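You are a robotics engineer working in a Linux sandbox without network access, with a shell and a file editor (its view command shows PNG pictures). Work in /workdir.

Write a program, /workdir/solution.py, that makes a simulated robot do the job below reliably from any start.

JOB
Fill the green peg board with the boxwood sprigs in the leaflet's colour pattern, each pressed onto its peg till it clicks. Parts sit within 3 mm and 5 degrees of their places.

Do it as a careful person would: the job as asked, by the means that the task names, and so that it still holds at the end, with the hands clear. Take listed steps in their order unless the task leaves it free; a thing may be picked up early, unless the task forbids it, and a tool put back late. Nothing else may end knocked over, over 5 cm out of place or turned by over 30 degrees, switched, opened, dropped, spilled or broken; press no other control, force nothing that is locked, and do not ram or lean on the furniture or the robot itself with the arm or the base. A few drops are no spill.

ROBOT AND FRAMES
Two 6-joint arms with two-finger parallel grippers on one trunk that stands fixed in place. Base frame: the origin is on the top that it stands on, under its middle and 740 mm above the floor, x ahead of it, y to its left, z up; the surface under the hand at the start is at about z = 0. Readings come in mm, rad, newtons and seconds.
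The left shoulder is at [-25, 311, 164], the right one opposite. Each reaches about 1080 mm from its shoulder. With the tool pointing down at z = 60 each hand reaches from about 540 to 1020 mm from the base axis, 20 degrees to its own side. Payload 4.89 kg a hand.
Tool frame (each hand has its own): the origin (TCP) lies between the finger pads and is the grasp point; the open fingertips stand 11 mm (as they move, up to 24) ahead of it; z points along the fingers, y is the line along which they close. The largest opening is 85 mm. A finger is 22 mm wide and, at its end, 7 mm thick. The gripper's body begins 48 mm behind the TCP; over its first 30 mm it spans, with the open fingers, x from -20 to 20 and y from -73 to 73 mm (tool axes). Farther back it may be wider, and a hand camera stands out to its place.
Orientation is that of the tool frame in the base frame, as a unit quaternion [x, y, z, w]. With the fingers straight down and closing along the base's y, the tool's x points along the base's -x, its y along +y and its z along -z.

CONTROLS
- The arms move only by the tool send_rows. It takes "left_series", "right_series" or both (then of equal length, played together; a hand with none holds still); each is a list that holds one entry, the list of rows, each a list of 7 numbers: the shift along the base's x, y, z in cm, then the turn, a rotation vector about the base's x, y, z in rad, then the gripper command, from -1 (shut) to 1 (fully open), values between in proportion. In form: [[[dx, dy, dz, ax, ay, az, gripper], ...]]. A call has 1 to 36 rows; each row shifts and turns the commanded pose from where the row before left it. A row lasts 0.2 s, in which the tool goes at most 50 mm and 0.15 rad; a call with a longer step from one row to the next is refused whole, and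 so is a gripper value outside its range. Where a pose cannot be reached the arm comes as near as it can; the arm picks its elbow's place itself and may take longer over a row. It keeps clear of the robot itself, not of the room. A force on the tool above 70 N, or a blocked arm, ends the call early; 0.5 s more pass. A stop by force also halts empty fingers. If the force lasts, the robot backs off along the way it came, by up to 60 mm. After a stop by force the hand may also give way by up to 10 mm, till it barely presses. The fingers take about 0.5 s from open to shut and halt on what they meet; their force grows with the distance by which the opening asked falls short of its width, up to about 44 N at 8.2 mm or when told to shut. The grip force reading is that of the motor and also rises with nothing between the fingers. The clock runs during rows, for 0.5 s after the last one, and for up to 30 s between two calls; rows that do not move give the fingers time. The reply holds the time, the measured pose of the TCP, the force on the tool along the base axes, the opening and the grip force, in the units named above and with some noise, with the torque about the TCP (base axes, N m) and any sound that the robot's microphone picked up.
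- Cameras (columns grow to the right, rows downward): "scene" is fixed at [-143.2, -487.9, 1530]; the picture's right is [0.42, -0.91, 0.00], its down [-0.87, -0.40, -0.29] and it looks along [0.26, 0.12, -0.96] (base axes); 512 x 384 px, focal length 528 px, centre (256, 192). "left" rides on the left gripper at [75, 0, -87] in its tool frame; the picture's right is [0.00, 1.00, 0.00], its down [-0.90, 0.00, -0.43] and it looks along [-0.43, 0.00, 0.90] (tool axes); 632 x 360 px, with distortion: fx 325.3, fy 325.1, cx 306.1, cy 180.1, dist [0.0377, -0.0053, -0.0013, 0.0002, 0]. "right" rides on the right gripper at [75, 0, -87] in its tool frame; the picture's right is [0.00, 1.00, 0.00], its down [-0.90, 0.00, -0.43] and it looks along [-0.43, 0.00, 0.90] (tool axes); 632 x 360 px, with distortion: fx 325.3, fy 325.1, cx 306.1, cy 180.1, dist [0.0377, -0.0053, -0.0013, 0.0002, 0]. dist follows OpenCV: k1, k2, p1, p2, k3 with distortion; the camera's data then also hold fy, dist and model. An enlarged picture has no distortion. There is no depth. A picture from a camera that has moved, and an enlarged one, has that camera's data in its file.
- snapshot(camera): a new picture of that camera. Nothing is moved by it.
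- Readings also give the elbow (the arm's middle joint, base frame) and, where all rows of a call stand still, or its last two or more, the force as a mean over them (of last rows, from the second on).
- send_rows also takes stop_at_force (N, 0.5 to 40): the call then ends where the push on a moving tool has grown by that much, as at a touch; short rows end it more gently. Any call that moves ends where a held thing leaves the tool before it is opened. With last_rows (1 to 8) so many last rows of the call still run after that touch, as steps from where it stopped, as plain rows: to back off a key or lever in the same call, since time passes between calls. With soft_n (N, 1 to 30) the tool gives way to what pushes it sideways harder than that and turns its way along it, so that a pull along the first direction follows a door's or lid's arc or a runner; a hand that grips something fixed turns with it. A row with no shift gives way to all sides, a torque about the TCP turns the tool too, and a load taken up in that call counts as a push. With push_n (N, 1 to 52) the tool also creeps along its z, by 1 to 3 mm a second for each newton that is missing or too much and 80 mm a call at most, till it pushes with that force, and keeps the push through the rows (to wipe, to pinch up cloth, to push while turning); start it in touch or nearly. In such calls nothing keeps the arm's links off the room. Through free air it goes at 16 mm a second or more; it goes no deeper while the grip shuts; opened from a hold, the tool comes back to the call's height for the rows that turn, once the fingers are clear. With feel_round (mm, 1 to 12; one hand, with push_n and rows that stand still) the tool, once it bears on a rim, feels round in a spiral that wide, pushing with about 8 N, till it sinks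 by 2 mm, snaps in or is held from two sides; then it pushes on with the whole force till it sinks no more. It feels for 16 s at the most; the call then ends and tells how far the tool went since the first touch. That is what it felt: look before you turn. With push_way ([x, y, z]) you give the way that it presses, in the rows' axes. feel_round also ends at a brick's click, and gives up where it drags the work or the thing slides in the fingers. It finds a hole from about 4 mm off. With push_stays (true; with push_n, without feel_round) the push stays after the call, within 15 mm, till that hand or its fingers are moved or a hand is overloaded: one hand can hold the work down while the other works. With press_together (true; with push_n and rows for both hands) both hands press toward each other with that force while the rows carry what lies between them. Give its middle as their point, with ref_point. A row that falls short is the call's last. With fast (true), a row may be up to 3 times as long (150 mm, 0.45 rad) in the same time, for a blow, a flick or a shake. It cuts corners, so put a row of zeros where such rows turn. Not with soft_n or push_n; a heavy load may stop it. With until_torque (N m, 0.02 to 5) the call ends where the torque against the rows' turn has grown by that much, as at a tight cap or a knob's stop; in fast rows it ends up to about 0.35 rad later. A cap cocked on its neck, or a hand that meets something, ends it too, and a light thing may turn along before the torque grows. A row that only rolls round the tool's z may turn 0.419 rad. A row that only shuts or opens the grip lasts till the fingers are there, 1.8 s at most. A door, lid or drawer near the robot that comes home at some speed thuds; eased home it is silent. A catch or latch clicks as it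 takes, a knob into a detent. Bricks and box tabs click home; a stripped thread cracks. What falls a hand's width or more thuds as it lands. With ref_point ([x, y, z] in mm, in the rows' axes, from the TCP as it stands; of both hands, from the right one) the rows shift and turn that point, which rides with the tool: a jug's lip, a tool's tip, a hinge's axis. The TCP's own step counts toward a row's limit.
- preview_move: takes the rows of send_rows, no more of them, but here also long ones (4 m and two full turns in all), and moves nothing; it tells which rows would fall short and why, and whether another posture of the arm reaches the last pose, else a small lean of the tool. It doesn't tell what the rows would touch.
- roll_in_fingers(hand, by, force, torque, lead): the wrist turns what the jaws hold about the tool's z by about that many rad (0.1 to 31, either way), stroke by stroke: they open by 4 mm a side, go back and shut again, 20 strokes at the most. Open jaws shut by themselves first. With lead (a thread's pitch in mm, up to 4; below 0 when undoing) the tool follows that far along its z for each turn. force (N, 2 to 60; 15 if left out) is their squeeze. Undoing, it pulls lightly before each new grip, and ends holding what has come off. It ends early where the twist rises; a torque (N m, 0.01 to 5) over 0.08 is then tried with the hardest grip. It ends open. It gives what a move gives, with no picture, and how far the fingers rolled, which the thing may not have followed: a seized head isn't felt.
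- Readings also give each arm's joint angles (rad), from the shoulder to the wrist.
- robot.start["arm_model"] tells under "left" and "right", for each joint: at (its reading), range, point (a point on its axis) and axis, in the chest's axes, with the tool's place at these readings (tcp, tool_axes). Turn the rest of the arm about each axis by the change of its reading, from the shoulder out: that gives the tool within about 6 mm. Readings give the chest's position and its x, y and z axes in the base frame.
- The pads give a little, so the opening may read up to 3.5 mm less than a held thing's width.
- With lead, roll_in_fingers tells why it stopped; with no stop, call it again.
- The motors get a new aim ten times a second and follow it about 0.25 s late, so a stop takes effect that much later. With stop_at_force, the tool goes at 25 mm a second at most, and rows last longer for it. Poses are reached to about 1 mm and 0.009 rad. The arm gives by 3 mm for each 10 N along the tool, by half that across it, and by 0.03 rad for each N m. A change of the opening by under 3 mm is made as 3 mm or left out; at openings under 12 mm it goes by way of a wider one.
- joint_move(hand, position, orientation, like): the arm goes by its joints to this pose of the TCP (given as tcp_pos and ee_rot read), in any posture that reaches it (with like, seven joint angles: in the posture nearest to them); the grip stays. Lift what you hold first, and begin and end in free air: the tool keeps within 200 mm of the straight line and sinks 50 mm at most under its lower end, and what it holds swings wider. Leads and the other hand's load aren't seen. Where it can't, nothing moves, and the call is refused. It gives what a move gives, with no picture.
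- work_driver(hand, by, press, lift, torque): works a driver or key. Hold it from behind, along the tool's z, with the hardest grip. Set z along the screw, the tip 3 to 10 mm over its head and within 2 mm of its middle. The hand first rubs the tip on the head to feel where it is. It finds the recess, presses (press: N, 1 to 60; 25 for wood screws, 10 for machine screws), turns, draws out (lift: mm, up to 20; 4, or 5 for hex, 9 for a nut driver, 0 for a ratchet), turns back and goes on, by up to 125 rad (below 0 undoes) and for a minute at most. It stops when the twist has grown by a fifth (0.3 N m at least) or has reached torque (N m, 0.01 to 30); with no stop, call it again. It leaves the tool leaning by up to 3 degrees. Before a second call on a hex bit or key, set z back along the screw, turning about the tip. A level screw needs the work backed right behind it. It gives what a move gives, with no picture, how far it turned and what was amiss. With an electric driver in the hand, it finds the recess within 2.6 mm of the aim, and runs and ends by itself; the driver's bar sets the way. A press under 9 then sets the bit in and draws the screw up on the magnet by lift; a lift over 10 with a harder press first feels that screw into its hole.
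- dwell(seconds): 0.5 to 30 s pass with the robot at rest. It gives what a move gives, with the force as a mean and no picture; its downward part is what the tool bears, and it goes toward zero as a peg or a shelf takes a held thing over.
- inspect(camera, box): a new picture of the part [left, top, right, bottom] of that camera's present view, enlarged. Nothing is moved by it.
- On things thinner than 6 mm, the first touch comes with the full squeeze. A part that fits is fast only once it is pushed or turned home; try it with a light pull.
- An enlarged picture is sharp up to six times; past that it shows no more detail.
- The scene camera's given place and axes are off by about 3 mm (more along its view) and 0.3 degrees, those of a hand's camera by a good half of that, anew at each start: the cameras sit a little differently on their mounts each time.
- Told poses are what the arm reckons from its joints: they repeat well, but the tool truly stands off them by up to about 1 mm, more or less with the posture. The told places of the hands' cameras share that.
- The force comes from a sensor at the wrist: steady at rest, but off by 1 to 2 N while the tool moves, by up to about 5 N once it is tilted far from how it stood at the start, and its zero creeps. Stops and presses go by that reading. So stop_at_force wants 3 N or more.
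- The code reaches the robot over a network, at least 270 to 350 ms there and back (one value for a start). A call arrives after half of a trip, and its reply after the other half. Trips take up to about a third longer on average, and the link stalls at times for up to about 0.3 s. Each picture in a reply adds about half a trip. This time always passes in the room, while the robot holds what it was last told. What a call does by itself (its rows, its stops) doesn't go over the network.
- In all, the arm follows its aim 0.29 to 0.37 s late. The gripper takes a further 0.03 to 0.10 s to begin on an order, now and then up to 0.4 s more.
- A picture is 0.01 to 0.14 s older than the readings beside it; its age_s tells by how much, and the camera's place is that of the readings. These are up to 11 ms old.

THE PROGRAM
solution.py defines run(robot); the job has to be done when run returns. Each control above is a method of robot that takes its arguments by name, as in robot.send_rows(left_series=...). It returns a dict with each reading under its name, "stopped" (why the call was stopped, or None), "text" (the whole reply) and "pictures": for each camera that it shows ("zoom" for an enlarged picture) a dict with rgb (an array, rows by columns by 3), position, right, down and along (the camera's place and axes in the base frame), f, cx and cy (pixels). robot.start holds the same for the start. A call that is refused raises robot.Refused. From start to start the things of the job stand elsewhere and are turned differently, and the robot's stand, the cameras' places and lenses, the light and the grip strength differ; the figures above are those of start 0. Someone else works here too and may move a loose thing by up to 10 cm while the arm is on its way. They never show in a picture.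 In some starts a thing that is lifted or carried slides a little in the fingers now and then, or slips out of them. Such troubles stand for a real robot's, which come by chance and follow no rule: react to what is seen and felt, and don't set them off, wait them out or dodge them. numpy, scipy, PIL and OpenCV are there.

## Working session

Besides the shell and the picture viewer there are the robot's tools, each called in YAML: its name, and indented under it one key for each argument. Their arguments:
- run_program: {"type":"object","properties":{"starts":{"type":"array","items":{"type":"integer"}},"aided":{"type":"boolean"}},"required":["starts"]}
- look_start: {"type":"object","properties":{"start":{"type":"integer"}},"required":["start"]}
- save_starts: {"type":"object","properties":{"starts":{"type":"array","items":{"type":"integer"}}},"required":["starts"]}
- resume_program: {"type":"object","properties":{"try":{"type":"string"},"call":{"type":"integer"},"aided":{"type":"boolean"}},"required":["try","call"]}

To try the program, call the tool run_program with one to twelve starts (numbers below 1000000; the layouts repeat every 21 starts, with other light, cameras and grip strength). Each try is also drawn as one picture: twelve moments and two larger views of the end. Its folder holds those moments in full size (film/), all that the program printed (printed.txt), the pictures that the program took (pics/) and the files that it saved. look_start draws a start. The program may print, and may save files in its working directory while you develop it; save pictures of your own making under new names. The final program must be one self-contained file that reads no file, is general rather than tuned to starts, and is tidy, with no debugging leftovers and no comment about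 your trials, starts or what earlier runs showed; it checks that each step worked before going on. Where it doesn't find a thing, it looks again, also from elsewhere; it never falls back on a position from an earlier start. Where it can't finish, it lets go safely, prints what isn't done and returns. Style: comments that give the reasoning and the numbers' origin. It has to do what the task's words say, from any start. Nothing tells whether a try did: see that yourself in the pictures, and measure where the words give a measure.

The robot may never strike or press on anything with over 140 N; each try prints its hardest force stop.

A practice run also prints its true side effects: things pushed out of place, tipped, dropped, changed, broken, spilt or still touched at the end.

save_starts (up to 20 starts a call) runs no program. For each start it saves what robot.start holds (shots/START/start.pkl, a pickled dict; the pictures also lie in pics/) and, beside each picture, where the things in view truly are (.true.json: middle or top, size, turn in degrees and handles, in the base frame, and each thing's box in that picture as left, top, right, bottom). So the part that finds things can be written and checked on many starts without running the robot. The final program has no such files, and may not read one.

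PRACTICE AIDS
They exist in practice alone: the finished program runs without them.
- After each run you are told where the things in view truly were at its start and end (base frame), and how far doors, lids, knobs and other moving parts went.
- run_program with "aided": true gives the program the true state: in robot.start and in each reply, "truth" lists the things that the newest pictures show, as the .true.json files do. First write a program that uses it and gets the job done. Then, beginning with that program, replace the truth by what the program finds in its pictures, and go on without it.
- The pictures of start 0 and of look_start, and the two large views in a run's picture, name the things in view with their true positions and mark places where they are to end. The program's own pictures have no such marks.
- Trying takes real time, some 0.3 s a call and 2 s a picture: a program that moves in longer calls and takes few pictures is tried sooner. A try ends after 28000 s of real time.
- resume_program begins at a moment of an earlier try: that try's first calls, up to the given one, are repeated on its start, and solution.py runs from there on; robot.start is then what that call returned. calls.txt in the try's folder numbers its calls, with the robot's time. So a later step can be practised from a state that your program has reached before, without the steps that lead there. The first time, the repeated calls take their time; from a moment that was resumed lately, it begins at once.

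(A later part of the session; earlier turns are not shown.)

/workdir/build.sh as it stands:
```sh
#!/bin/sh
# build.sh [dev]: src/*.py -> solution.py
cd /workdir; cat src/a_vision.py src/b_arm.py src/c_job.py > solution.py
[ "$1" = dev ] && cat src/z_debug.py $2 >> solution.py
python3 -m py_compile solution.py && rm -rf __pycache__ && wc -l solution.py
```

```bash
cd /workdir; cat src/c_job.py | sed -n 420,731p
```

```text
            sprigs = [sprig for sprig in self.sprigs if sprig.colour == colour and sprig.failures < 4]
            if sprigs:
                return min(sprigs, key=lambda sprig: (
                    sprig.failures, not self.has_room(sprig.place, lean), -sprig.score))
        return None

    def fetch(self, sprig, colour, lean):
        """Take a sprig, centred; one in a tight corner is first moved to where there is room."""
        for _ in range(2):
            if not (self.look_closely(sprig) and sprig.colour == colour):
                break
            plan = (self.approach(self.crossed_grips(sprig.place, 0, lean))
                    or self.approach([pose] for pose in self.grips(sprig.place, 0, self.any_leans(sprig.place))))
            if not (plan and self.take(sprig, *plan)):
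                # It may have been moved just now, or lie tipped over.
                self.sprigs.remove(sprig)
                again = self.stand_up(at_height(sprig.place, SPRIG_HEIGHT / 2))
                if again:
                    again.failures = sprig.failures + 1
                else:
                    self.blanks.append(sprig.place)
                return False
            if len(plan[1]) == 2:
                return True
            if not self.put_aside(sprig, lean):
                return False
        sprig.failures += 1
        return False

    # ---- Fallen sprigs

    def strays_round(self, point, views, half, step):
        strays = find_strays(views, self.board, self.leaflet, self.standing(), point, half, step)
        return [stray for stray in strays if self.arm.radius(stray.middle) > 100]       # not the arm's base

    def righting_lean(self, stray, yaw, lean):
        """The lean that turns a stray most nearly upright once it is gripped like this. The camera
        limits it to 28 degrees one way, and the knuckles to 50 the other."""
        turn = np.arctan2(-stray.axis[:2] @ heading(yaw), stray.axis[2])
        return np.clip(lean + turn, -LEANS[2], max(LEANS[4], lean))

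    def crowding(self, point, yaw):
        """By how much the open fingers round a point would cut into standing sprigs or the board."""
        fingers = point[:2] + np.outer((-1, 1), (BODY_OPENING / 2 + 5) * heading(yaw + np.pi / 2))
        feet = self.standing()
        tips = point[2] - (FINGERTIPS - PADS[2]) - feet[:, 2]
        radii = np.interp(tips, (SHOULDER - 6, SHOULDER + 2, SPRIG_HEIGHT, SPRIG_HEIGHT + 6),
                          (SPRIG_RADIUS, TOP_WIDTH / 2, TOP_WIDTH / 2, -FINGER_HALF_WIDTH))
        cuts = radii + FINGER_HALF_WIDTH - np.linalg.norm(fingers[:, None] - feet[:, :2], axis=-1)
        edge = FINGER_HALF_WIDTH - self.board.distance(fingers).min() if point[2] < BOARD_TOP + 12 else 0
        return max(cuts.max(initial=0), min(edge, 6))

    def body_grips(self, stray, failed):
        """Clear poses that grip a stray round its middle: first those with room for the fingers,
        and of these first those from which it can be turned best. Yaws that failed come last."""
        def rank(pose):
            yaw, lean = pose[3:]
            turn = tool_turn(yaw, self.righting_lean(stray, yaw, lean)) * tool_turn(yaw, lean).inv()
            tilt = np.arccos(np.clip(turn.apply(stray.axis)[2], -1, 1))
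            return (sum(abs(np.sin(yaw - other)) < 0.4 for other in failed), self.crowding(stray.middle, yaw) // 4,
                    tilt + abs(lean) / 10 + abs(yaw - bearing) / 100)

        bearing = self.arm.bearing(stray.middle)
        yaws = range(-180, 150, 15) if self.arm.radius(stray.middle) > TURNING_ROOM else (-5, 10, 25)
        poses = [np.r_[stray.middle - tool_turn(yaw, lean).apply(PADS - foot_in_tool(lean)), yaw, lean]
                 for yaw in bearing + np.radians(yaws) for lean in self.any_leans(stray.middle)]
        return ([pose] for pose in sorted(poses, key=rank) if self.is_clear_along(raised(pose, CARRY), [pose]))

    def lift(self, stray, path, pose, lean):
        """Pick up a stray that is to be put down with this lean."""
        arm = self.arm
        arm.opening = BODY_OPENING
        if self.travel(path):
            if not arm.move([pose], step=4, stop_at_force=5):
                arm.move([raised(arm.pose, arm.pose[2] + 5)])       # the fingers reach farther as they shut
            unloaded, gripped = arm.support(), arm.pose
            if arm.grip(0) > 13:
                tcp, turn = arm.measured()
                middle = turn.inv().apply(stray.middle - tcp) * (1, 0, 1)
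                arm.move([raised(gripped, gripped[2] + 6)], step=2)
                # A sprig weighs next to nothing: a pull means that the fingers hold the board too.
                if unloaded - arm.support() < 2:
                    self.foot = middle + tool_turn(0, lean).inv().apply([0, 0, -SPRIG_HEIGHT / 2])
                    self.draw_from_base()
                    return True
                arm.move([gripped], step=2)
        self.back_off()
        return False

    def stand_up(self, point):
        """See how the sprig at a point lies, and turn it till it stands on the table; gives it then.

        One that lies on its top takes two rounds, since the hand turns it by 78 degrees at most."""
        failed = []
        for _ in range(8):
            views = self.stereo_views(point, HOVER + max(point[2] - 40, 0))
            strays = [stray for stray in self.strays_round(point, views, 70, 0.8)
                      if np.linalg.norm((stray.middle - point)[:2]) < 50]
            if not strays:
                return None
            stray = min(strays, key=lambda stray: np.linalg.norm(stray.middle - point))
            if self.board.distance(stray.middle[:2]) < 15:
                stray.axis = np.array([0.0, 0.0, 1.0])      # among pegs it may lie anyhow: move it first
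            elif stray.axis[2] == 1:
                self.sprigs.append(Sprig(stray.middle[:2], colour_at(views[0], stray.middle), 1.0))
                return self.sprigs[-1]
            plan = self.approach(self.body_grips(stray, failed), above=45)
            if plan is None:
                return None
            path, (pose,) = plan
            lean = self.righting_lean(stray, *pose[3:])
            if self.lift(stray, path, pose, lean):
                place, failed = self.put_down(lean), []
                if place is None:
                    return None
                point = at_height(place, SPRIG_HEIGHT / 2)
            else:
                point, failed = stray.middle, failed + [pose[3]]
        return None

    def gather(self, place):
        """Stand up the sprigs round a place that are not on the lists; whether there were any."""
        point = at_height(place, SPRIG_HEIGHT / 2)
        views = self.stereo_views(point, HIGH - 60)
        # If the board has moved, the sprigs on it must not be taken for strays.
        if self.board.distance(place) < 200:
            board = self.fit_board(self.board, views, 6, calibrate=False)
            if board is None:
                self.find_board_again()
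        return any([self.stand_up(stray.middle) for stray in self.strays_round(point, views, 200, 2.0)])

    def recover(self):
        """Look for what slipped out of the fingers. A sprig may roll nearly 200 mm."""
        for _ in range(5):
            if self.falls:
                place = self.falls.pop()
                self.robot.dwell(seconds=2)
                for shift in [0] + [170 * heading(k * np.pi / 2) for k in range(4)]:
                    if self.gather(place + shift) or self.falls:
                        break

    # ---- Pressing on

    def stance(self, peg):
        """The yaw and the least lean with which the hand can work at a peg, with room to search."""
        return self.arm.bearing(peg) + np.radians(10), self.leans_for(peg)[0]

    def sight_peg(self, index, lean):
        """Where a peg is, seen past the held sprig from nearly the posture of the press.

        The arm's own error of up to 1 mm is then the same in the picture as in the press."""
        for attempt in range(3):
            peg = self.board.pegs()[index]
            yaw = self.stance(peg)[0]
            pose = sighting(at_height(peg, BOARD_TOP), HOVER, yaw, min(lean, LEANS[2]), np.radians(10))
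            view = self.view_from(pose)
            if not self.still_holds():
                return None
            place = view and find_peg(view, peg, 8)
            if place is not None:
                if np.linalg.norm(place - peg) > 2:
                    self.board = self.fit_board(self.board, [view], 10, calibrate=False) or self.board
                return place
            if attempt < 2:
                self.find_board_again()
        return None

    def feel_for_peg(self, place, yaw, lean):
        """Lower the sprig till its socket has taken the peg's tip; the pose there, or None."""
        arm = self.arm
        unloaded = arm.support()
        tip = PEG_TOP
        for offset in SEARCH:
            above = pose_at(place + offset, tip + 4, yaw, lean)
            if not (arm.move([raised(arm.pose, above[2]), above], step=3) and self.still_holds()):
                return None
            above[:2] += place + offset - arm.where(self.foot)[:2]
            # 4.5 mm down, a sprig that stands on the peg's tip bears about 13 N.
            if not (arm.move([above, raised(above, tip - 4.5)], step=1.5) and self.still_holds()):
                return None
            load = arm.support() - unloaded
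            if load < 8 or "snap" in arm.sounds:
                return arm.pose
            # A sprig that has slid down in the fingers meets the tip sooner.
            tip = max(PEG_TOP, arm.pose[2] + load / STIFFNESS)
        return None

    def press_home(self, pose):
        """Press harder step by step till the click, then ease off."""
        arm = self.arm
        for depth in range(2, 24, 3):
            if "snap" in arm.sounds or arm.support() > PRESS_LIMIT:
                break
            if not arm.move([raised(pose, BOARD_TOP - depth)], step=2):
                break
        arm.move([raised(pose, arm.pose[2] + max(arm.support(), 0) / STIFFNESS)], step=3)

    def plant(self, index, lean):
        """Put the held sprig on a peg; whether it clicked."""
        place = self.sight_peg(index, lean)
        if place is None:
            return False
        yaw = self.stance(place)[0]
        above = pose_at(place, PEG_TOP + 14, yaw, lean)
        self.arm.sounds = ""
        if not (self.travel(self.route(above, then=[raised(above, BOARD_TOP)])) and self.still_holds()):
            return False
        pose = self.feel_for_peg(place, yaw, lean)
        if pose is not None:
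            self.press_home(pose)
        if "snap" not in self.arm.sounds:
            return False
        self.filled.add(index)
        self.back_off()
        return True

    def fill(self, index):
        colour = self.pattern[index]
        for _ in range(12):
            lean = self.stance(self.board.pegs()[index])[1]
            sprig = self.choose(colour, lean)
            if sprig is None:
                return
            if self.fetch(sprig, colour, lean):
                if self.plant(index, lean):
                    return
                sprig.failures += 1
                if self.still_holds() and self.put_aside(sprig, lean):
                    self.gather(self.board.pegs()[index])       # something may lie in the way
            self.recover()

    def is_seated(self, index, views):
        """Whether stereo pictures show a top at a peg, of the right colour and at the right height.

        A seated top reads 42 mm over the board; one that stood on the peg's tip would read 53."""
        if len(views) < 3:
            return False
        peg = self.board.pegs()[index]
        points, agreement = relief(views, peg, 20, 1.0)
        top = (np.linalg.norm(points[..., :2] - peg, axis=-1) < 8) & (agreement > 0.3)
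        return (top.sum() > 20 and abs(np.median(points[top][:, 2]) - BOARD_TOP - 42) < 7
                and colour_at(views[0], at_height(peg, BOARD_TOP + SPRIG_HEIGHT / 2)) == self.pattern[index])

    def check_board(self):
        """Look over the planted sprigs, closely where in doubt, and strike off those that fail."""
        for last_look in (False, True):
            views = self.stereo_views(at_height(self.board.place, BOARD_TOP + SHOULDER), HIGH - 100)
            doubtful = [index for index in self.filled if not self.is_seated(index, views)]
            if len(doubtful) < len(self.filled) / 2 or last_look:
                break
            self.find_board_again()
        for index in doubtful:
            if not self.is_seated(index, self.stereo_views(at_height(self.board.pegs()[index], PEG_TOP + SHOULDER), HOVER + 30)):
                self.filled.remove(index)

    # ---- The whole job

    def prepare(self):
        left = Arm(self.robot, "left")
        parked = pose_at(left.base + (340, 30), HIGH, 0, 0)
        if not (left.arrive([raised(left.pose, HIGH), parked]) and self.arm.arrive([raised(self.arm.pose, HIGH)])):
            raise GiveUp("the hands could not be raised")
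        middle = self.view_from(self.survey_pose(*SURVEYS[0][0]))
        if middle is None:
            raise GiveUp("the hand could not get over the table")
        self.gain = grey_gain(middle.picture)
        self.read_leaflet()
        views = [View(middle.picture, self.gain, self.mount)] + self.survey(SURVEYS[0][1:])
        if not self.set_up(views):
            views = self.survey(SURVEYS[1])
            if not self.set_up(views):
                raise GiveUp("the board and its pegs were not found")
        for view in views:
            view.set_mount(self.mount)
        self.note_survey(views)
        self.make_room()

    def work(self):
        self.prepare()
        # The leaflet's steps go from the rarest colour to the commonest. Within a colour the pegs
        # that need a leaning hand come first, while there are most sprigs to choose from.
        order = sorted(range(len(PEGS)), key=lambda index: (
            self.pattern.count(self.pattern[index]), self.arm.radius(self.board.pegs()[index])))
        for _ in range(2):
            for index in order:
                if index not in self.filled:
                    self.fill(index)
            self.check_board()
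            if len(self.filled) == len(PEGS):
                return
            self.blanks.clear()
            for sprig in self.sprigs:
                sprig.failures = 0

    def finish(self):
        """Set down whatever is still held, and take the open hand away from the work."""
        if self.still_holds():
            self.arm.move([raised(self.arm.pose, -GRIP_HEIGHT)], step=5, stop_at_force=6)
        self.back_off()
        self.arm.opening = FULLY_OPEN
        self.travel(self.route(self.survey_pose(*SURVEYS[0][0])))


def run(robot):
    job = Job(robot)
    try:
        job.work()
    except (GiveUp, robot.Refused) as reason:
        print(f"Stopped: {reason}.")
    job.finish()
    if len(job.filled) < len(PEGS):
        print(f"Not done: {len(PEGS) - len(job.filled)} of the {len(PEGS)} pegs have no sprig.")
```

```bash
cd /workdir; cat src/b_arm.py; cat src/z_debug.py; cat tmp/x6.py
```

```text
# A pose is (x, y, z, yaw, lean): where the foot of a gripped sprig is, or would be, and how the
# hand stands over it. At yaw 0 the fingers close along y and the camera is on the -x side; a
# positive lean swings the hand about the closing line so that the camera comes to the top.
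FINGERTIPS = 24.0               # ahead of the TCP when nearly shut
FINGER_HALF_WIDTH = 11.0
GRIP_HEIGHT = SHOULDER + 2      # of the fingertips over the foot: just clear of the body
PADS = np.array([0.0, 0.0, 12.0])   # where a fallen sprig's middle is gripped
CAMERA = np.array([75.0, 0.0, -87.0])
FULLY_OPEN = 85.0

# Balls (x, y, z, radius) in the tool frame that enclose fingers, knuckles, body and camera.
HAND_BALLS = np.array([(0, side * y, z, radius) for side in (-1, 1)
                       for y, z, radius in ((22, 5, 17), (38, -30, 22), (50, -62, 24))]
                      + [(0, 0, z, 45) for z in (-100, -140, -185)] + [(75, 0, -100, 35)], float)
# The wrist, from the arm model: its middle behind the TCP, its two offsets and its housings' size.
WRIST_BEHIND, WRIST_LINK, WRIST_ASIDE, WRIST_RADIUS = 242.0, 100.0, 134.0, 60.0


def pose_at(place, z, yaw, lean):
    return np.array([place[0], place[1], z, yaw, lean], float)


def raised(pose, z):
    return pose_at(pose, z, *pose[3:])


def tool_turn(yaw, lean):
    return Rotation.from_euler("ZY", [yaw, lean + np.pi])


def foot_in_tool(lean, above=0.0):
    """Where an upright sprig's foot, or a point above it, lies in a hand that grips with this lean.

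    A leaning finger reaches lowest with one corner, so the sprig's axis is put 4 mm from it."""
    aside = -7 * np.clip(lean / np.radians(28), -1, 1)
    drop = GRIP_HEIGHT - above + (FINGER_HALF_WIDTH - abs(aside)) * abs(np.sin(lean))
    return np.array([aside - drop * np.sin(lean), 0, FINGERTIPS + drop * np.cos(lean)])


def tool_frame(pose):
    """The TCP and the tool's turn at a pose."""
    turn = tool_turn(*pose[3:])
    return pose[:3] - turn.apply(foot_in_tool(pose[4])), turn


def sighting(point, z, yaw, lean, angle):
    """The pose at height z whose camera sees a point at this angle from the tool's z."""
    tcp, turn = tool_frame(pose_at((0, 0), z, yaw, lean))
    eye, ray = tcp + turn.apply(CAMERA), turn.apply([-np.sin(angle), 0, np.cos(angle)])
    return pose_at(point[:2] - (eye + ray * (point[2] - eye[2]) / ray[2])[:2], z, yaw, lean)


def steps_along(start, path, step, turn_step):
    """Poses along straight legs, with the TCP's steps no longer than given."""
    poses = []
    for end in path:
        turning = np.linalg.norm(end[3:] - start[3:])
        length = np.linalg.norm(end[:3] - start[:3]) + 65 * abs(end[4] - start[4]) + 30 * abs(end[3] - start[3])
        count = int(max(length / step, turning / turn_step)) + 1
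        poses += [start + (end - start) * k / count for k in range(1, count + 1)]
        start = end
    return poses


class Arm:
    """One arm, moved by poses. Rows are relative, so it keeps track of what was last commanded."""

    def __init__(self, robot, side):
        self.robot, self.side = robot, side
        self.base = np.array(robot.start["arm_model"][side]["point"][0][:2], float)
        self.reply = robot.start
        self.opening = FULLY_OPEN
        self.sounds = ""
        self.pose = np.zeros(5)
        self.resync()

    def read(self, name):
        return np.array(self.reply[f"{self.side}_{name}"], float)

    def measured(self):
        return self.read("tcp_pos"), Rotation.from_quat(self.read("ee_rot"))

    def where(self, point_in_tool):
        tcp, turn = self.measured()
        return tcp + turn.apply(point_in_tool)

    def width(self):
        return float(self.read("grip_width"))

    def support(self):
        """The upward force on the tool."""
        return float(self.read("wrist_force")[2])

    def resync(self):
        """Take the measured pose as the commanded one, as the robot does after a stop."""
        self.aim = self.measured()
        across, closing, _ = self.aim[1].as_matrix().T
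        yaw = np.arctan2(-closing[0], closing[1])
        yaw += 2 * np.pi * np.round((self.pose[3] - yaw) / (2 * np.pi))
        lean = np.arctan2(across[2], -across[:2] @ heading(yaw))
        self.pose = np.r_[self.where(foot_in_tool(lean)), yaw, lean]

    def bearing(self, place):
        return np.arctan2(*(place[:2] - self.base)[::-1])

    def radius(self, place):
        return np.linalg.norm(place[:2] - self.base)

    def rows_to(self, poses):
        rows, (tcp, turn) = [], self.aim
        for next_tcp, next_turn in map(tool_frame, poses):
            rows.append(np.r_[(next_tcp - tcp) / 10, (next_turn * turn.inv()).as_rotvec(),
                              2 * self.opening / FULLY_OPEN - 1].tolist())
            tcp, turn = next_tcp, next_turn
        return rows

    def send(self, rows, **options):
        self.reply = self.robot.send_rows(**{f"{self.side}_series": [rows]}, **options)
        self.sounds += str(self.reply.get("heard") or "")
        if self.reply["stopped"]:
            self.resync()
        return not self.reply["stopped"]

    def move(self, path, step=40.0, **options):
        """Go through the poses; False if the robot stopped on the way."""
        poses, start = [], self.pose
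        for end in path:
            # A row of rest at each corner keeps the lagging arm from cutting it.
            poses += steps_along(start, [end], step, 0.13) + [end]
            start = end
        for first in range(0, len(poses), 36):
            part = poses[first:first + 36]
            if not self.send(self.rows_to(part), **options):
                return False
            self.pose, self.aim = part[-1], tool_frame(part[-1])
            # An arm that can't reach a pose ends short without a word. Under load it gives 0.3 mm/N.
            if np.linalg.norm(self.measured()[0] - self.aim[0]) > 8 + 0.4 * np.linalg.norm(self.read("wrist_force")):
                self.resync()
                return False
        return True

    def arrive(self, path, step=40.0):
        """Move through free air and make sure of the end: a stop can leave the command offset."""
        for _ in range(3):
            if not self.move(path, step):
                return False
            tcp, turn = self.measured()
            shift, twist = tcp - self.aim[0], (turn * self.aim[1].inv()).as_rotvec()
            if np.linalg.norm(shift) < 2 and np.linalg.norm(twist) < 0.02:
                # Half of what is left goes into the next rows, so that no offset builds up.
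                self.aim = self.aim[0] + shift / 2, Rotation.from_rotvec(twist / 2) * self.aim[1]
                return True
            self.resync()
            path = path[-1:]
        return False

    def grip(self, opening):
        """Set the fingers, the arm at rest; gives the width that they came to."""
        self.opening = opening
        self.send([[0.0] * 6 + [2 * opening / FULLY_OPEN - 1]] * 2)
        return self.width()

    def snag(self, path):
        """The first pose on a path that the robot would not reach, or None. Its preview knows the
        joints and its own body, but not the room."""
        step, poses = 30.0, None
        while poses is None or len(poses) > 36:
            poses = steps_along(self.pose, path, step, step / 150)
            step *= 1.3
        try:
            reply = self.robot.preview_move(**{f"{self.side}_series": [self.rows_to(poses)]})
        except self.robot.Refused:
            return poses[0]
        row = re.search(r"row (\d+)", str(reply.get(f"{self.side} hand would fall short")))
        return poses[int(row[1]) - 1] if row else None

    def balls(self, pose):
        """Centres and radii of balls round the hand and the wrist; None if the arm can't stand so."""
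        tcp, turn = tool_frame(pose)
        along = turn.apply([0, 0, 1])
        wrist = tcp - WRIST_BEHIND * along
        if self.radius(wrist) < WRIST_ASIDE + 30:
            return None
        swing = self.bearing(wrist) - np.arcsin(WRIST_ASIDE / self.radius(wrist))
        aside = np.r_[heading(swing + np.pi / 2), 0]
        link = np.cross(along, aside)
        knuckle = wrist - WRIST_LINK * link / np.linalg.norm(link)
        forearm_end = knuckle - WRIST_ASIDE * aside
        # Upper arm and forearm are 817 mm together, from a shoulder 164 mm up; joint 6 ends at 3.05.
        if np.hypot(self.radius(forearm_end), forearm_end[2] - 164) > 790 or abs(swing - pose[3]) > 2.75:
            return None
        return (np.vstack([tcp + turn.apply(HAND_BALLS[:, :3]), wrist, knuckle, forearm_end]),
                np.r_[HAND_BALLS[:, 3], [WRIST_RADIUS] * 3])


# ======== dev only
import functools as _ft, time as _time
np.set_printoptions(suppress=True,precision=2,linewidth=200)
_N=[0]; _depth=[0]; _last=[None]
class _Proxy:
    def __init__(s,r): s.r=r; s.start=r.start; s.Refused=r.Refused
    def __getattr__(s,name):
        f=getattr(s.r,name)
        def g(**kw):
            r=f(**kw); _N[0]+=1
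            if name=='send_rows':
                _last[0]=r
                print('   '*_depth[0]+f"#{_N[0]} t={r['time_s']} n={len(list(kw.values())[0][0])}",r['right_tcp_pos'],'F',r['right_wrist_force'],'T',r['right_torque'],'w',r['right_grip_width'],r.get('heard') or '', ('STOP '+str(r['stopped'])) if r['stopped'] else '')
            elif name=='preview_move':
                t=str(r.get('right hand would fall short',''))
                if t: print('   '*_depth[0]+f"#{_N[0]} preview",t[t.find('('):][:90])
            else:
                print('   '*_depth[0]+f"#{_N[0]}",name)
            if 'truth' in r and name in ('snapshot','send_rows') and _last[0]:
                p=np.array(_last[0]['right_tcp_pos']); th=r['truth']['things'] if isinstance(r['truth'],dict) else r['truth']
                th=[t for t in th if t['name']=='boxwood sprig']
                if th:
                    t=min(th,key=lambda t:np.linalg.norm(t['centre']-p)); print('   '*_depth[0]+'  TRUE',t['centre'],'tilt',t['tilt'],'yaw',t['yaw'])
            return r
        return g
def _short(v):
    if isinstance(v,Sprig): return f"{v.colour}{v.place} s={v.score:.2f} f={v.failures}"
    if isinstance(v,Stray): return f'stray{v.middle} tilt {np.degrees(np.arccos(v.axis[2])):.0f} az {np.degrees(np.arctan2(v.axis[1],v.axis[0])):.0f}'
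    if isinstance(v,(View,Job)) or hasattr(v,'__next__'): return type(v).__name__
    if isinstance(v,(list,tuple)): return '['+', '.join(_short(x) for x in v[:20])+']'
    if isinstance(v,float): return f'{v:.2f}'
    return str(v)
def _trace(name):
    f=getattr(Job,name)
    @_ft.wraps(f)
    def g(self,*a,**k):
        print('   '*_depth[0]+'>',name,*[_short(x) for x in a]); _depth[0]+=1
        try: r=f(self,*a,**k)
        finally: _depth[0]-=1
        extra=''
        if name=='look_closely': extra=_short(a[0])
        if name=='take' and r: extra=str(self.foot-foot_in_tool(self.arm.pose[4]))+' pose '+str(self.arm.pose)
        if name=='sight_peg' and r is not None: extra='dev '+str(r-self.board.pegs()[a[0]])
        if name=='prepare': extra=f"{self.board} {self.leaflet} mount {self.mount[:3]} {np.degrees(self.mount[3:])} {''.join(c[0] for c in self.pattern)} n={len(self.sprigs)} "+_short(self.sprigs)
        print('   '*_depth[0]+'<',name,_short(r),extra); return r
    setattr(Job,name,g)
for _n in ('prepare fill choose fetch look_closely take put_down plant sight_peg feel_for_peg press_home find_board_again set_up fit_board '
           'make_room stand_up check_board gather lift strays_round is_seated finish').split():
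    if hasattr(Job,_n): _trace(_n)
_run=run
def run(robot):
    t=_time.time()
    try: _run(_Proxy(robot))
    finally: print('REAL',round(_time.time()-t),'cpu',round(_time.process_time())); print(' '*2500)
# deliberate drops with the real recovery
_plant=Job.plant; _count=[0]
def _dropping(self,index,lean):
    _count[0]+=1; k=_count[0]; arm=self.arm; rng=np.random.default_rng(k+int(self.robot.start['right_tcp_pos'][2]*10))
    if k in DROPS:
        peg=self.board.pegs()[index]; f=DROPS[k]; p=arm.pose[:2]*(1-f)+peg*f+rng.normal(0,15,2)
        pose=pose_at(p,CARRY+5,arm.bearing(p),max(lean,self.leans_for(p)[0],0.26*rng.integers(0,2)))
        if self.travel(self.route(pose)):
            arm.grip(40); self.robot.dwell(seconds=1); arm.grip(0); print('DROP at',pose); self.still_holds(); return False
    return _plant(self,index,lean)
DROPS={1:0.4,4:1.0,8:0.5,13:1.0,19:1.0,22:0.9}
Job.plant=_dropping
```

```bash
cd /workdir; cat src/a_vision.py
```

```text
"""Fill the peg board with boxwood sprigs in the leaflet's colour pattern.

The right arm does all the work; the left one is only moved out of its way.

1. Read the pattern off the leaflet, find the board and the sprigs, and calibrate the hand
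   camera on the pegs.
2. For each peg, in the order of the leaflet's steps: look closely at a sprig of its colour,
   squeeze the sprig's top from two sides so that it sits on a known axis, carry it over,
   sight the peg again, feel the sprig onto it and press till it clicks.
3. Look over the board and mend what is missing.

Lengths are in mm, angles in rad, forces in N; places are in the base frame.
"""
import re
from dataclasses import dataclass

import cv2
import numpy as np
from scipy import ndimage
from scipy.optimize import least_squares
from scipy.spatial.transform import Rotation

# The board, measured in calibrated pictures. Its own x runs across the rows, away from the reader.
BOARD_SIDE = 250.0
BOARD_TOP = 16.0
PEG_TOP = 27.0
PEG_PROFILE = ((16.0, 3.2), (23.5, 3.0), (27.0, 1.4))       # (height, radius)
PEGS = np.array([(47.2 * (2 - row), 57.4 * ((count - 1) / 2 - k))
                 for row, count in enumerate((4, 3, 4, 3, 4)) for k in range(count)])

# A sprig, measured by touch: a wide body with a narrow top on it, both soft.
SPRIG_RADIUS = 25.0
SPRIG_HEIGHT = 46.0
SHOULDER = 30.5                 # height of the body
OUTLINE_HEIGHT = 16.0           # where it is widest, so where its outline from above lies
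TOP_WIDTH = 23.0                # the top at rest; the full grip squashes it to about 16.5
# Its surface in stereo pictures (height, radius): the foot's disc, the ring of leaves, the top.
SPRIG_PROFILE = ((1.5, 0), (1.5, 12), (3, 5), (11, 7), (13, 22), (21, 22), (27, 13), (33, 7), (41, 9), (42, 0))
# How it can come to rest (tilt, and how much lower its middle then is): on its foot, on the rims
# of the foot and the leaves, or on the leaves and the top.
RESTS = ((0.0, 0), (np.radians(48), -1), (np.radians(124), 2))

# The leaflet is an A3 sheet on a stand. Its own origin is the middle of the lower edge and its x
# runs away from the reader. The "from above" panel is a dark square at the lower right.
SHEET_WIDTH = 420.0
SHEET_LENGTH = 300.0
SHEET_LEAN = np.radians(61)
STAND_DEPTH = 193.0
PANEL_SIDE = 103.0
PANEL_MIDDLE = (64.0, -134.0)   # up the slope, to the left


class GiveUp(Exception):
    """The job cannot be carried on."""


def heading(angle):
    return np.array([np.cos(angle), np.sin(angle)])


def turned(points, angle):
    """Turn points about the vertical."""
    c, s = heading(angle)
    return np.asarray(points, float) @ np.array([[c, s], [-s, c]])


def at_height(points, z):
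    points = np.asarray(points, float)
    return np.concatenate([points, np.broadcast_to(z, points.shape[:-1])[..., None]], -1)


def grid_round(middle, half, step):
    """A square grid of table places, indexed [x, y]."""
    ticks = np.arange(-half, half + step / 2, step)
    return np.stack(np.meshgrid(middle[0] + ticks, middle[1] + ticks, indexing="ij"), -1)


def ramp(value, low, high):
    return np.clip((value - low) / (high - low), 0, 1)


def blurred(image, sigma):
    return cv2.GaussianBlur(image, (0, 0), sigma)


def ring_mean(image, inner, outer):
    """The mean of an image over a ring round each pixel."""
    ticks = np.arange(-int(outer) - 1, int(outer) + 2)
    radius = np.hypot(ticks[:, None], ticks)
    ring = np.clip(outer + 0.5 - radius, 0, 1) * np.clip(radius + 1 - inner, 0, 1)
    return cv2.filter2D(image.astype(np.float32), -1, ring / ring.sum())


def tints(rgb):
    """Greenness and yellowness, both 0 for grey. The added 8 calms the grain in dark pixels."""
    red, green, blue = np.moveaxis(rgb, -1, 0)
    return (green - red) / (green + red + 8), (green - blue) / (green + blue + 8)


def colour_name(rgb):
    """Sprigs measure (greenness, yellowness): green (0.4, 0.7), yellow (0, 0.8), white (0, 0.05)."""
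    greenness, yellowness = tints(rgb)
    return "green" if greenness > 0.12 else "yellow" if yellowness > 0.35 else "white"


def grey_gain(picture):
    """Channel gains that turn the table, which is most of the near-grey pixels, neutral."""
    rgb = blurred(np.asarray(picture["rgb"], np.float32), 1.5)
    greenness, yellowness = tints(rgb)
    table = np.median(rgb[(abs(greenness) < 0.12) & (abs(yellowness) < 0.17) & (rgb[..., 1] > 50)], 0)
    return (table[1] / table).astype(np.float32)


class View:
    """A picture and its camera. mount is the error of the told camera pose: a shift and a turn."""

    def __init__(self, picture, gain, mount, holding=False):
        self.picture = picture
        self.holding = holding
        self.rgb = np.asarray(picture["rgb"], np.float32) * gain
        self.lens = np.array([[picture["f"], 0, picture["cx"]],
                              [0, picture.get("fy", picture["f"]), picture["cy"]], [0, 0, 1]], float)
        self.distortion = np.array(picture.get("dist", np.zeros(5)), float)
        self.set_mount(mount)

    def set_mount(self, mount):
        told = np.array([self.picture[axis] for axis in ("right", "down", "along")], float)
        self.eye = self.picture["position"] + mount[:3] @ told
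        self.axes = Rotation.from_rotvec(mount[3:]).as_matrix().T @ told

    def slopes(self, points):
        """Where points lie in the picture of an ideal camera with focal length 1."""
        local = (points - self.eye) @ self.axes.T
        return np.clip(local[..., :2] / np.maximum(local[..., 2:], 1), -1.5, 1.5)

    def pixels(self, points):
        x, y = np.moveaxis(self.slopes(points), -1, 0)
        k1, k2, p1, p2, k3 = self.distortion
        r2 = x * x + y * y
        radial = 1 + r2 * (k1 + r2 * (k2 + r2 * k3))
        bent = np.stack([x * radial + 2 * p1 * x * y + p2 * (r2 + 2 * x * x),
                         y * radial + 2 * p2 * x * y + p1 * (r2 + 2 * y * y)], -1)
        return bent * np.diag(self.lens)[:2] + self.lens[:2, 2]

    def shows(self, points):
        """Which points lie in the picture and not behind the fingers or the sprig in them."""
        pixels = self.pixels(points)
        inside = ((pixels >= 0) & (pixels <= np.array(self.rgb.shape[1::-1]) - 1)).all(-1)
        x, y = np.moveaxis(self.slopes(points), -1, 0)
        if self.holding:
            return inside & (y < np.where(abs(x) < 0.25, -0.12, 0.12))
        # The open fingers are two wedges that rise from the picture's lower corners.
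        fingers = (y > 0.12) & (abs(x) > 0.3) & ((abs(x) < 0.34 + 1.15 * y) | (y > 0.38))
        return inside & ~fingers

    def sample(self, points):
        """The picture's colours at a grid of points."""
        pixels = self.pixels(points).astype(np.float32)
        return cv2.remap(self.rgb, pixels[..., 0], pixels[..., 1], cv2.INTER_LINEAR,
                         borderMode=cv2.BORDER_REPLICATE)


@dataclass
class Leaflet:
    place: np.ndarray
    yaw: float

    def on_sheet(self, spots):
        """The points at (up the slope, to the left) on the printed side."""
        spots = np.asarray(spots, float)
        flat = turned(spots * (np.cos(SHEET_LEAN), 1), self.yaw) + self.place
        return at_height(flat, 2 + spots[..., 0] * np.sin(SHEET_LEAN))

    def on_panel(self, spots):
        """The points of the panel that picture these spots of the board."""
        return self.on_sheet(np.asarray(spots) * PANEL_SIDE / BOARD_SIDE + PANEL_MIDDLE)

    def footprint(self):
        return self.place + turned([(x, y * SHEET_WIDTH / 2) for x in (0, STAND_DEPTH) for y in (-1, 1)],
                                   self.yaw)

    def distance(self, points):
        """How far points are outside the wedge that the sheet and its stand fill."""
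        x, y = np.moveaxis(turned(points[..., :2] - self.place, -self.yaw), -1, 0)
        z = points[..., 2]
        across = np.max([z * np.cos(SHEET_LEAN) - x * np.sin(SHEET_LEAN), x - STAND_DEPTH,
                         z - SHEET_LENGTH * np.sin(SHEET_LEAN) - 4], 0)
        return np.hypot(np.maximum(across, 0), np.maximum(abs(y) - SHEET_WIDTH / 2, 0))

    def hides(self, eye, points):
        """Which points are seen through the sheet, where the printed sprigs would mislead."""
        origin, up, left = self.on_sheet([(0, 0), (1, 0), (0, 1)])
        up, left = up - origin, left - origin
        normal = np.cross(up, left)
        rays = points - eye
        with np.errstate(divide="ignore", invalid="ignore"):
            hit = eye - origin + rays * (((origin - eye) @ normal) / (rays @ normal))[..., None]
        return ((abs(hit @ left) < SHEET_WIDTH / 2 + 3)
                & (abs(hit @ up - SHEET_LENGTH / 2) < SHEET_LENGTH / 2 + 3))


def find_leaflet(view):
    """The leaflet's pose from its panel: the one dark quadrangle that fits a square of that size."""
    green = blurred(view.rgb[..., 1], 0.7)
    paper = cv2.dilate(green, np.ones((61, 61), np.uint8))
    dark = cv2.morphologyEx((green < 0.55 * paper).astype(np.uint8), cv2.MORPH_OPEN, np.ones((3, 3), np.uint8))
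    count, labels, stats, _ = cv2.connectedComponentsWithStats(dark, connectivity=4)
    corners = BOARD_SIDE / 2 * np.array([(1, 1), (1, -1), (-1, -1), (-1, 1)])
    best, least = None, 0.025       # the other, skewed drawings misfit by over 5 % of their size
    for label in range(1, count):
        if not 800 < stats[label, cv2.CC_STAT_AREA] < 30000:
            continue
        hull = cv2.convexHull(cv2.findNonZero((labels == label).astype(np.uint8)))
        size = cv2.arcLength(hull, True) / 4
        quad = cv2.approxPolyDP(hull, 0.1 * size, True)[:, 0].astype(float)
        if len(quad) != 4:
            continue
        # The camera hangs upside down: the panel's upper left corner is the picture's lower right.
        offsets = quad - quad.mean(0)
        quad = quad[np.argsort(np.arctan2(offsets[:, 1], offsets[:, 0]) % (2 * np.pi))]
        yaw = np.arctan2(view.axes[2, 1], view.axes[2, 0])
        guess = np.r_[view.eye[:2] + 250 * heading(yaw), yaw]
        fit = least_squares(lambda q: (view.pixels(Leaflet(q[:2], q[2]).on_panel(corners)) - quad).ravel(),
                            guess, x_scale=(100, 100, 1))
        misfit = np.sqrt(np.mean(fit.fun ** 2)) / size
        if misfit < least:
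            best, least = Leaflet(fit.x[:2], fit.x[2]), misfit
    return best


def read_pattern(view, leaflet):
    """The colour of each peg's sprig in the panel."""
    return [colour_name(view.sample(leaflet.on_panel(grid_round(peg, 12, 2))).mean((0, 1))) for peg in PEGS]


@dataclass
class Board:
    place: np.ndarray
    yaw: float

    def pegs(self):
        return self.place + turned(PEGS, self.yaw)

    def distance(self, places):
        """How far places lie outside the board's outline; negative inside."""
        return abs(turned(places - self.place, -self.yaw)).max(-1) - BOARD_SIDE / 2


def find_board(views, leaflet, middle):
    """The board's outline: the dull green square. Its yaw is known up to quarter turns."""
    step = 3.0
    grid = grid_round(middle, 540, step)
    points = at_height(grid, BOARD_TOP)
    votes = np.zeros(grid.shape[:2])
    for view in views:
        greenness, yellowness = tints(blurred(view.sample(points), 1))
        # The board measures 0.06 to 0.16 and 0.26 to 0.42; the table is at 0 in both.
        dull_green = (greenness > 0.025) & (yellowness > 0.13)
        votes += np.where(dull_green, 1, -0.7) * (view.shows(points) & ~leaflet.hides(view.eye, points))
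    # An opening wider than a sprig leaves the board alone.
    solid = ndimage.binary_fill_holes(ndimage.binary_closing(votes > 0, np.ones((3, 3))))
    solid = ndimage.binary_opening(solid, np.ones((21, 21)))
    labels, count = ndimage.label(solid)
    for label in range(1, count + 1):
        place, sides, degrees = cv2.minAreaRect(grid[labels == label].astype(np.float32))
        if all(abs(side - BOARD_SIDE) < 30 for side in sides):
            return Board(np.array(place), np.radians(degrees))
    return None


def find_peg(view, guess, reach):
    """The foot of a peg within reach of a guess, by its outline as seen from this camera."""
    step = 0.25
    lean = (guess - view.eye[:2]) / (view.eye[2] - BOARD_TOP)
    half = np.ceil(6 + (PEG_TOP - BOARD_TOP) * np.abs(lean).max())
    points = at_height(grid_round(guess, half + reach, step), BOARD_TOP)
    if not view.shows(at_height(grid_round(guess, half, half), BOARD_TOP)).all():
        return None
    offsets = grid_round((0, 0), half, step)
    outline = np.zeros(offsets.shape[:2], np.float32)
    for z in np.arange(BOARD_TOP, PEG_TOP + 0.1, 0.5):
        radius = np.interp(z, *zip(*PEG_PROFILE))
        away = np.linalg.norm(offsets - lean * (z - BOARD_TOP), axis=-1)
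        outline = np.maximum(outline, ramp(radius - away, -0.3, 0.3).astype(np.float32))
    # In green minus blue a peg stands out from the board on its lit and its shaded side alike.
    rgb = view.sample(points)
    vivid = rgb[..., 1] - rgb[..., 2]
    match = cv2.matchTemplate(np.minimum(vivid, 1.9 * np.median(vivid)), outline, cv2.TM_CCOEFF_NORMED)
    i, j = np.unravel_index(match.argmax(), match.shape)
    if match[i, j] < 0.7 or not (0 < i < len(match) - 1 and 0 < j < len(match) - 1):
        return None
    crest = [(c - a) / (2 * (2 * b - a - c) + 1e-9) for a, b, c in (match[i - 1:i + 2, j], match[i, j - 1:j + 2])]
    return guess - reach + step * (np.array([i, j]) + crest)


@dataclass(eq=False)
class Sprig:
    place: np.ndarray
    colour: str
    score: float
    failures: int = 0


def leafiness(rgb, step):
    """1 on foliage, 0 on the table or the board: by a strong tint or, for white leaves, by roughness."""
    _, yellowness = tints(blurred(rgb, 1.5 / step))
    level = np.log(rgb.mean(-1) + 12)
    roughness = blurred(abs(blurred(level, 1.4 / step) - blurred(level, 4 / step)), 3 / step)
    # Sprigs have a roughness of 0.08 to 0.23, the table of about 0.02.
    return ramp(yellowness, 0.42, 0.56), ramp(roughness, 0.05, 0.1)


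def colour_at(view, middle):
    """The colour of the upright sprig with this middle."""
    return colour_name(view.sample(at_height(grid_round(middle, 12, 1), middle[2] + 8)).mean((0, 1)))


def find_sprigs(view, leaflet, middle, half, step):
    """The sprigs in a square of the table: discs of foliage with little of it round them."""
    grid = grid_round(middle, half, step)
    points = at_height(grid, OUTLINE_HEIGHT)
    rgb = view.sample(points)
    seen = view.shows(points) & ~leaflet.hides(view.eye, points)
    whole = ring_mean(seen, 0, 24 / step) > 0.97
    mean = ring_mean(rgb, 0, 17 / step)
    greenness, yellowness = tints(mean)
    tinted, rough = leafiness(rgb, step)
    # Shade can tint the board as strongly as a leaf, and an edge is rough too, but only along a line.
    tinted_disc = (yellowness > 0.48) & (greenness > -0.06) & (ring_mean(rough, 0, 17 / step) > 0.35)
    # A white ring with a dark hole is as rough as white foliage, but has no green leaves round its rim.
    specks = ring_mean(ramp(tints(blurred(rgb, 1 / step))[0] - greenness, 0.03, 0.12), 10 / step, 25 / step)
    white_disc = (abs(yellowness - 0.08) < 0.2) & (abs(greenness) < 0.1) & (specks > 0.02)
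    sprigs = []
    for foliage, radius, fitting, least in ((tinted, 23, tinted_disc, 0.5), (rough, 25, white_disc, 0.66)):
        foliage = foliage * seen
        score = ring_mean(foliage, 0, radius / step) - ring_mean(foliage, (radius + 5) / step, (radius + 13) / step)
        peaks = (score == ndimage.maximum_filter(score, int(40 / step))) & (score > least) & whole & fitting
        for i, j in np.argwhere(peaks):
            if all(np.linalg.norm(grid[i, j] - other.place) > 35 for other in sprigs):
                sprigs.append(Sprig(grid[i, j], colour_name(mean[i, j]), float(score[i, j])))
    return sprigs


def relief(views, middle, half, step):
    """The surface over a square of the table, by stereo: for each place the point at whose height
    the pictures' fine patterns agree best, and how well they agree there (1 at the most)."""
    grid = grid_round(middle, half, step)
    heights = np.arange(0, 100, 2 * step)
    agreements = []
    for z in heights:
        points = at_height(grid, z)
        patterns = []
        for view in views:
            level = np.log(view.sample(points)[..., 1] + 12)
            level -= blurred(level, 3)
            patterns.append(view.shows(points) * level / np.sqrt(blurred(level ** 2, 2) + 0.015 ** 2))
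        products = sum(patterns) ** 2 - sum(pattern ** 2 for pattern in patterns)
        agreements.append(blurred(products, 2) / (len(views) * (len(views) - 1)))
    return at_height(grid, heights[np.argmax(agreements, 0)]), np.max(agreements, 0)


@dataclass
class Stray:
    """A sprig that may lie anyhow: its middle, and its axis from the foot to the top."""
    middle: np.ndarray
    axis: np.ndarray


def fit_stray(points, weights, guess):
    """The resting pose near a guess that puts most stereo points on the sprig's surface."""
    drawing = np.ones((200, 200), np.uint8)         # 2 px a mm; rows from 50 mm below the middle
    outline = np.array([(2 * radius, 2 * (height - SPRIG_HEIGHT / 2 + 50)) for height, radius in SPRIG_PROFILE])
    cv2.polylines(drawing, [outline.round().astype(np.int32)], False, 0)
    nearness = np.exp(-(ndimage.distance_transform_edt(drawing) / 2 / 2.5) ** 2 / 2)
    middles = at_height(grid_round(guess, 10, 2).reshape(-1, 2), guess[2])
    best, most = None, -1
    for tilt, sink in RESTS:
        offsets = points - (middles - (0, 0, sink))[:, None]
        squares = (offsets ** 2).sum(-1)
        for azimuth in np.radians(range(0, 360, 15) if tilt else [0]):
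            axis = np.r_[np.sin(tilt) * heading(azimuth), np.cos(tilt)]
            along = offsets @ axis
            cells = np.clip([2 * (along + 50), 2 * np.sqrt(abs(squares - along ** 2))], 0, 199).round().astype(int)
            scores = nearness[cells[0], cells[1]] @ weights
            if scores.max() > most:
                best, most = Stray(middles[scores.argmax()] - (0, 0, sink), axis), scores.max()
    return best


def find_strays(views, board, leaflet, feet, middle, half, step):
    """Heaps of foliage other than the upright sprigs with these feet, the plainest first."""
    if len(views) < 3:
        return []
    points, agreement = relief(views, middle, half, step)
    places, z = points[..., :2], points[..., 2]
    # What is known: the table, the board with its pegs, and a roomy cone over each sprig.
    known = np.where(board.distance(places) < 8, PEG_TOP + 3, 12.0)
    for foot in feet:
        beyond_top = np.maximum(np.linalg.norm(places - foot[:2], axis=-1) - TOP_WIDTH / 2, 0)
        known = np.maximum(known, foot[2] + SPRIG_HEIGHT + 6 - beyond_top)
    heap = (agreement > 0.3) & (z > known) & ~leaflet.hides(views[0].eye, points)
    # Strongly tinted leaves make up 14 % or more even of a white sprig.
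    leafy = ring_mean(heap & (tints(views[0].sample(points))[1] > 0.42), 0, SPRIG_RADIUS / step) > 0.06
    strays = []
    while len(strays) < 4:
        # A sprig fills 60 % or more of this disc; the blur finds the middle where it fills all.
        cover = ring_mean(heap, 0, 18 / step)
        bulk = blurred(np.float32(heap * np.minimum(z - known + 10, 30)), 10 / step) * (leafy & (cover > 0.45))
        if not bulk.any():
            break
        peak = places[np.unravel_index(bulk.argmax(), bulk.shape)]
        away = np.linalg.norm(places - peak, axis=-1)
        # On the board it may lie on pegs or on other sprigs, so its height has to be measured.
        top = np.percentile(z[heap & (away < 20)], 85) if board.distance(peak) < 15 else 0
        guess = at_height(peak, max(top - 17, SPRIG_HEIGHT / 2))
        near = heap & (away < 36)
        strays.append(fit_stray(points[near][::3], agreement[near][::3], guess))
        heap &= (away > 20) & (np.linalg.norm(places - strays[-1].middle[:2], axis=-1) > 30)
    return strays
```

```bash
cd /workdir; nproc; free -g | head -2; ./build.sh dev; cat tmp/sum.py; ls runs | tail -5
```

```text
2
               total        used        free      shared  buff/cache   available
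Mem:               3           0           3           0           0           3
1401 solution.py
import sys,re,glob
# sum.py [-q] run-dirs... : one line per fill (-q: only the eventful ones)
quiet='-q' in sys.argv
def out(line):
    if not quiet or re.search(r'fail|FAIL|False|STAND|GATHER|HEARD|STOP|BOARD|probes(\d\d|[4-9])|snap@([3-9]\d)',line) or 'snap' not in line: print(line)
sq=lambda t:re.sub(r'\s+',' ',t)
for d in [a for a in sys.argv[1:] if a!='-q']:
    print('==',d); line=''; st=[]; n=0
    for l in open(d+'/printed.txt'):
        t=l.strip()
        if t.startswith('> '): st.append(t.split()[1])
        elif t.startswith('< '): st.pop()
        if t.startswith('< prepare'): print(re.sub(r'array|np.float64|place=|\s+',' ',t).split('[yellow')[0].split('[green')[0].split('[white')[0][14:]+line); line=''
        elif t.startswith('> fill'): line+=t[2:]+':'
        elif t.startswith('< look_closely'): line+=' L'+sq(t[15:]).replace('True ','').split(' s=')[0]
        elif t.startswith('< take'): line+=' T'+('' if 'True' in t else 'fail')
        elif t.startswith('> put_down'): line+=' PUT'
        elif t.startswith('> plant'): line+=' lean'+t.split()[-1]
        elif t.startswith('< sight_peg'): line+=' dev'+sq(t.split('dev')[-1])
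        elif t.startswith('> feel_for_peg'): p0=[float(x) for x in re.findall(r'-?[\d.]+',t)[:2]]; n=0
        elif t.startswith('< feel_for_peg'):
            p=re.findall(r'-?[\d.]+',t); line+=f' probes{n//2}'+(f'({float(p[0])-p0[0]:.1f},{float(p[1])-p0[1]:.1f})' if p else 'FAIL')
        elif t.startswith('> ') and t.split()[1] in ('find_board_again','stand_up','gather','check_board'): line+=' '+t.split()[1].upper()
        elif t.startswith('< strays_round'): line+=' S'+sq(t[15:]).replace('stray','')
        elif t.startswith('< lift'): line+=' lift'+t[7:]
        elif t.startswith('< is_seated False'): line+=' doubt'
        elif t.startswith(('< fill','< check_board')): out(line); line=''
        elif t.startswith('#'):
            n+=1
            if 'snap ' in t+' ' : line+=' snap@'+re.search(r'F \[.*?, .*?, (.*?)\]',t)[1]
            if 'STOP' in t and not (st and st[-1]=='put_down' and 'as was asked' in t): line+=' STOP'+t.split()[0]+':'+t.split('STOP')[1].split('):')[-1][:30]
            m=re.search(r' w [\d.]+ (\w.*?)(STOP|$)',t)
            if m and 'snap' not in m[1] and not m[1].startswith('STOP'): line+=' HEARD '+m[1]
        elif t.startswith(('REAL','Not done','Stopped','Traceback','Note','DROP')) or 'Error' in t: print(line,t); line=''
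023_start40
024_start44
024_start47
025_start42
025_start43
```

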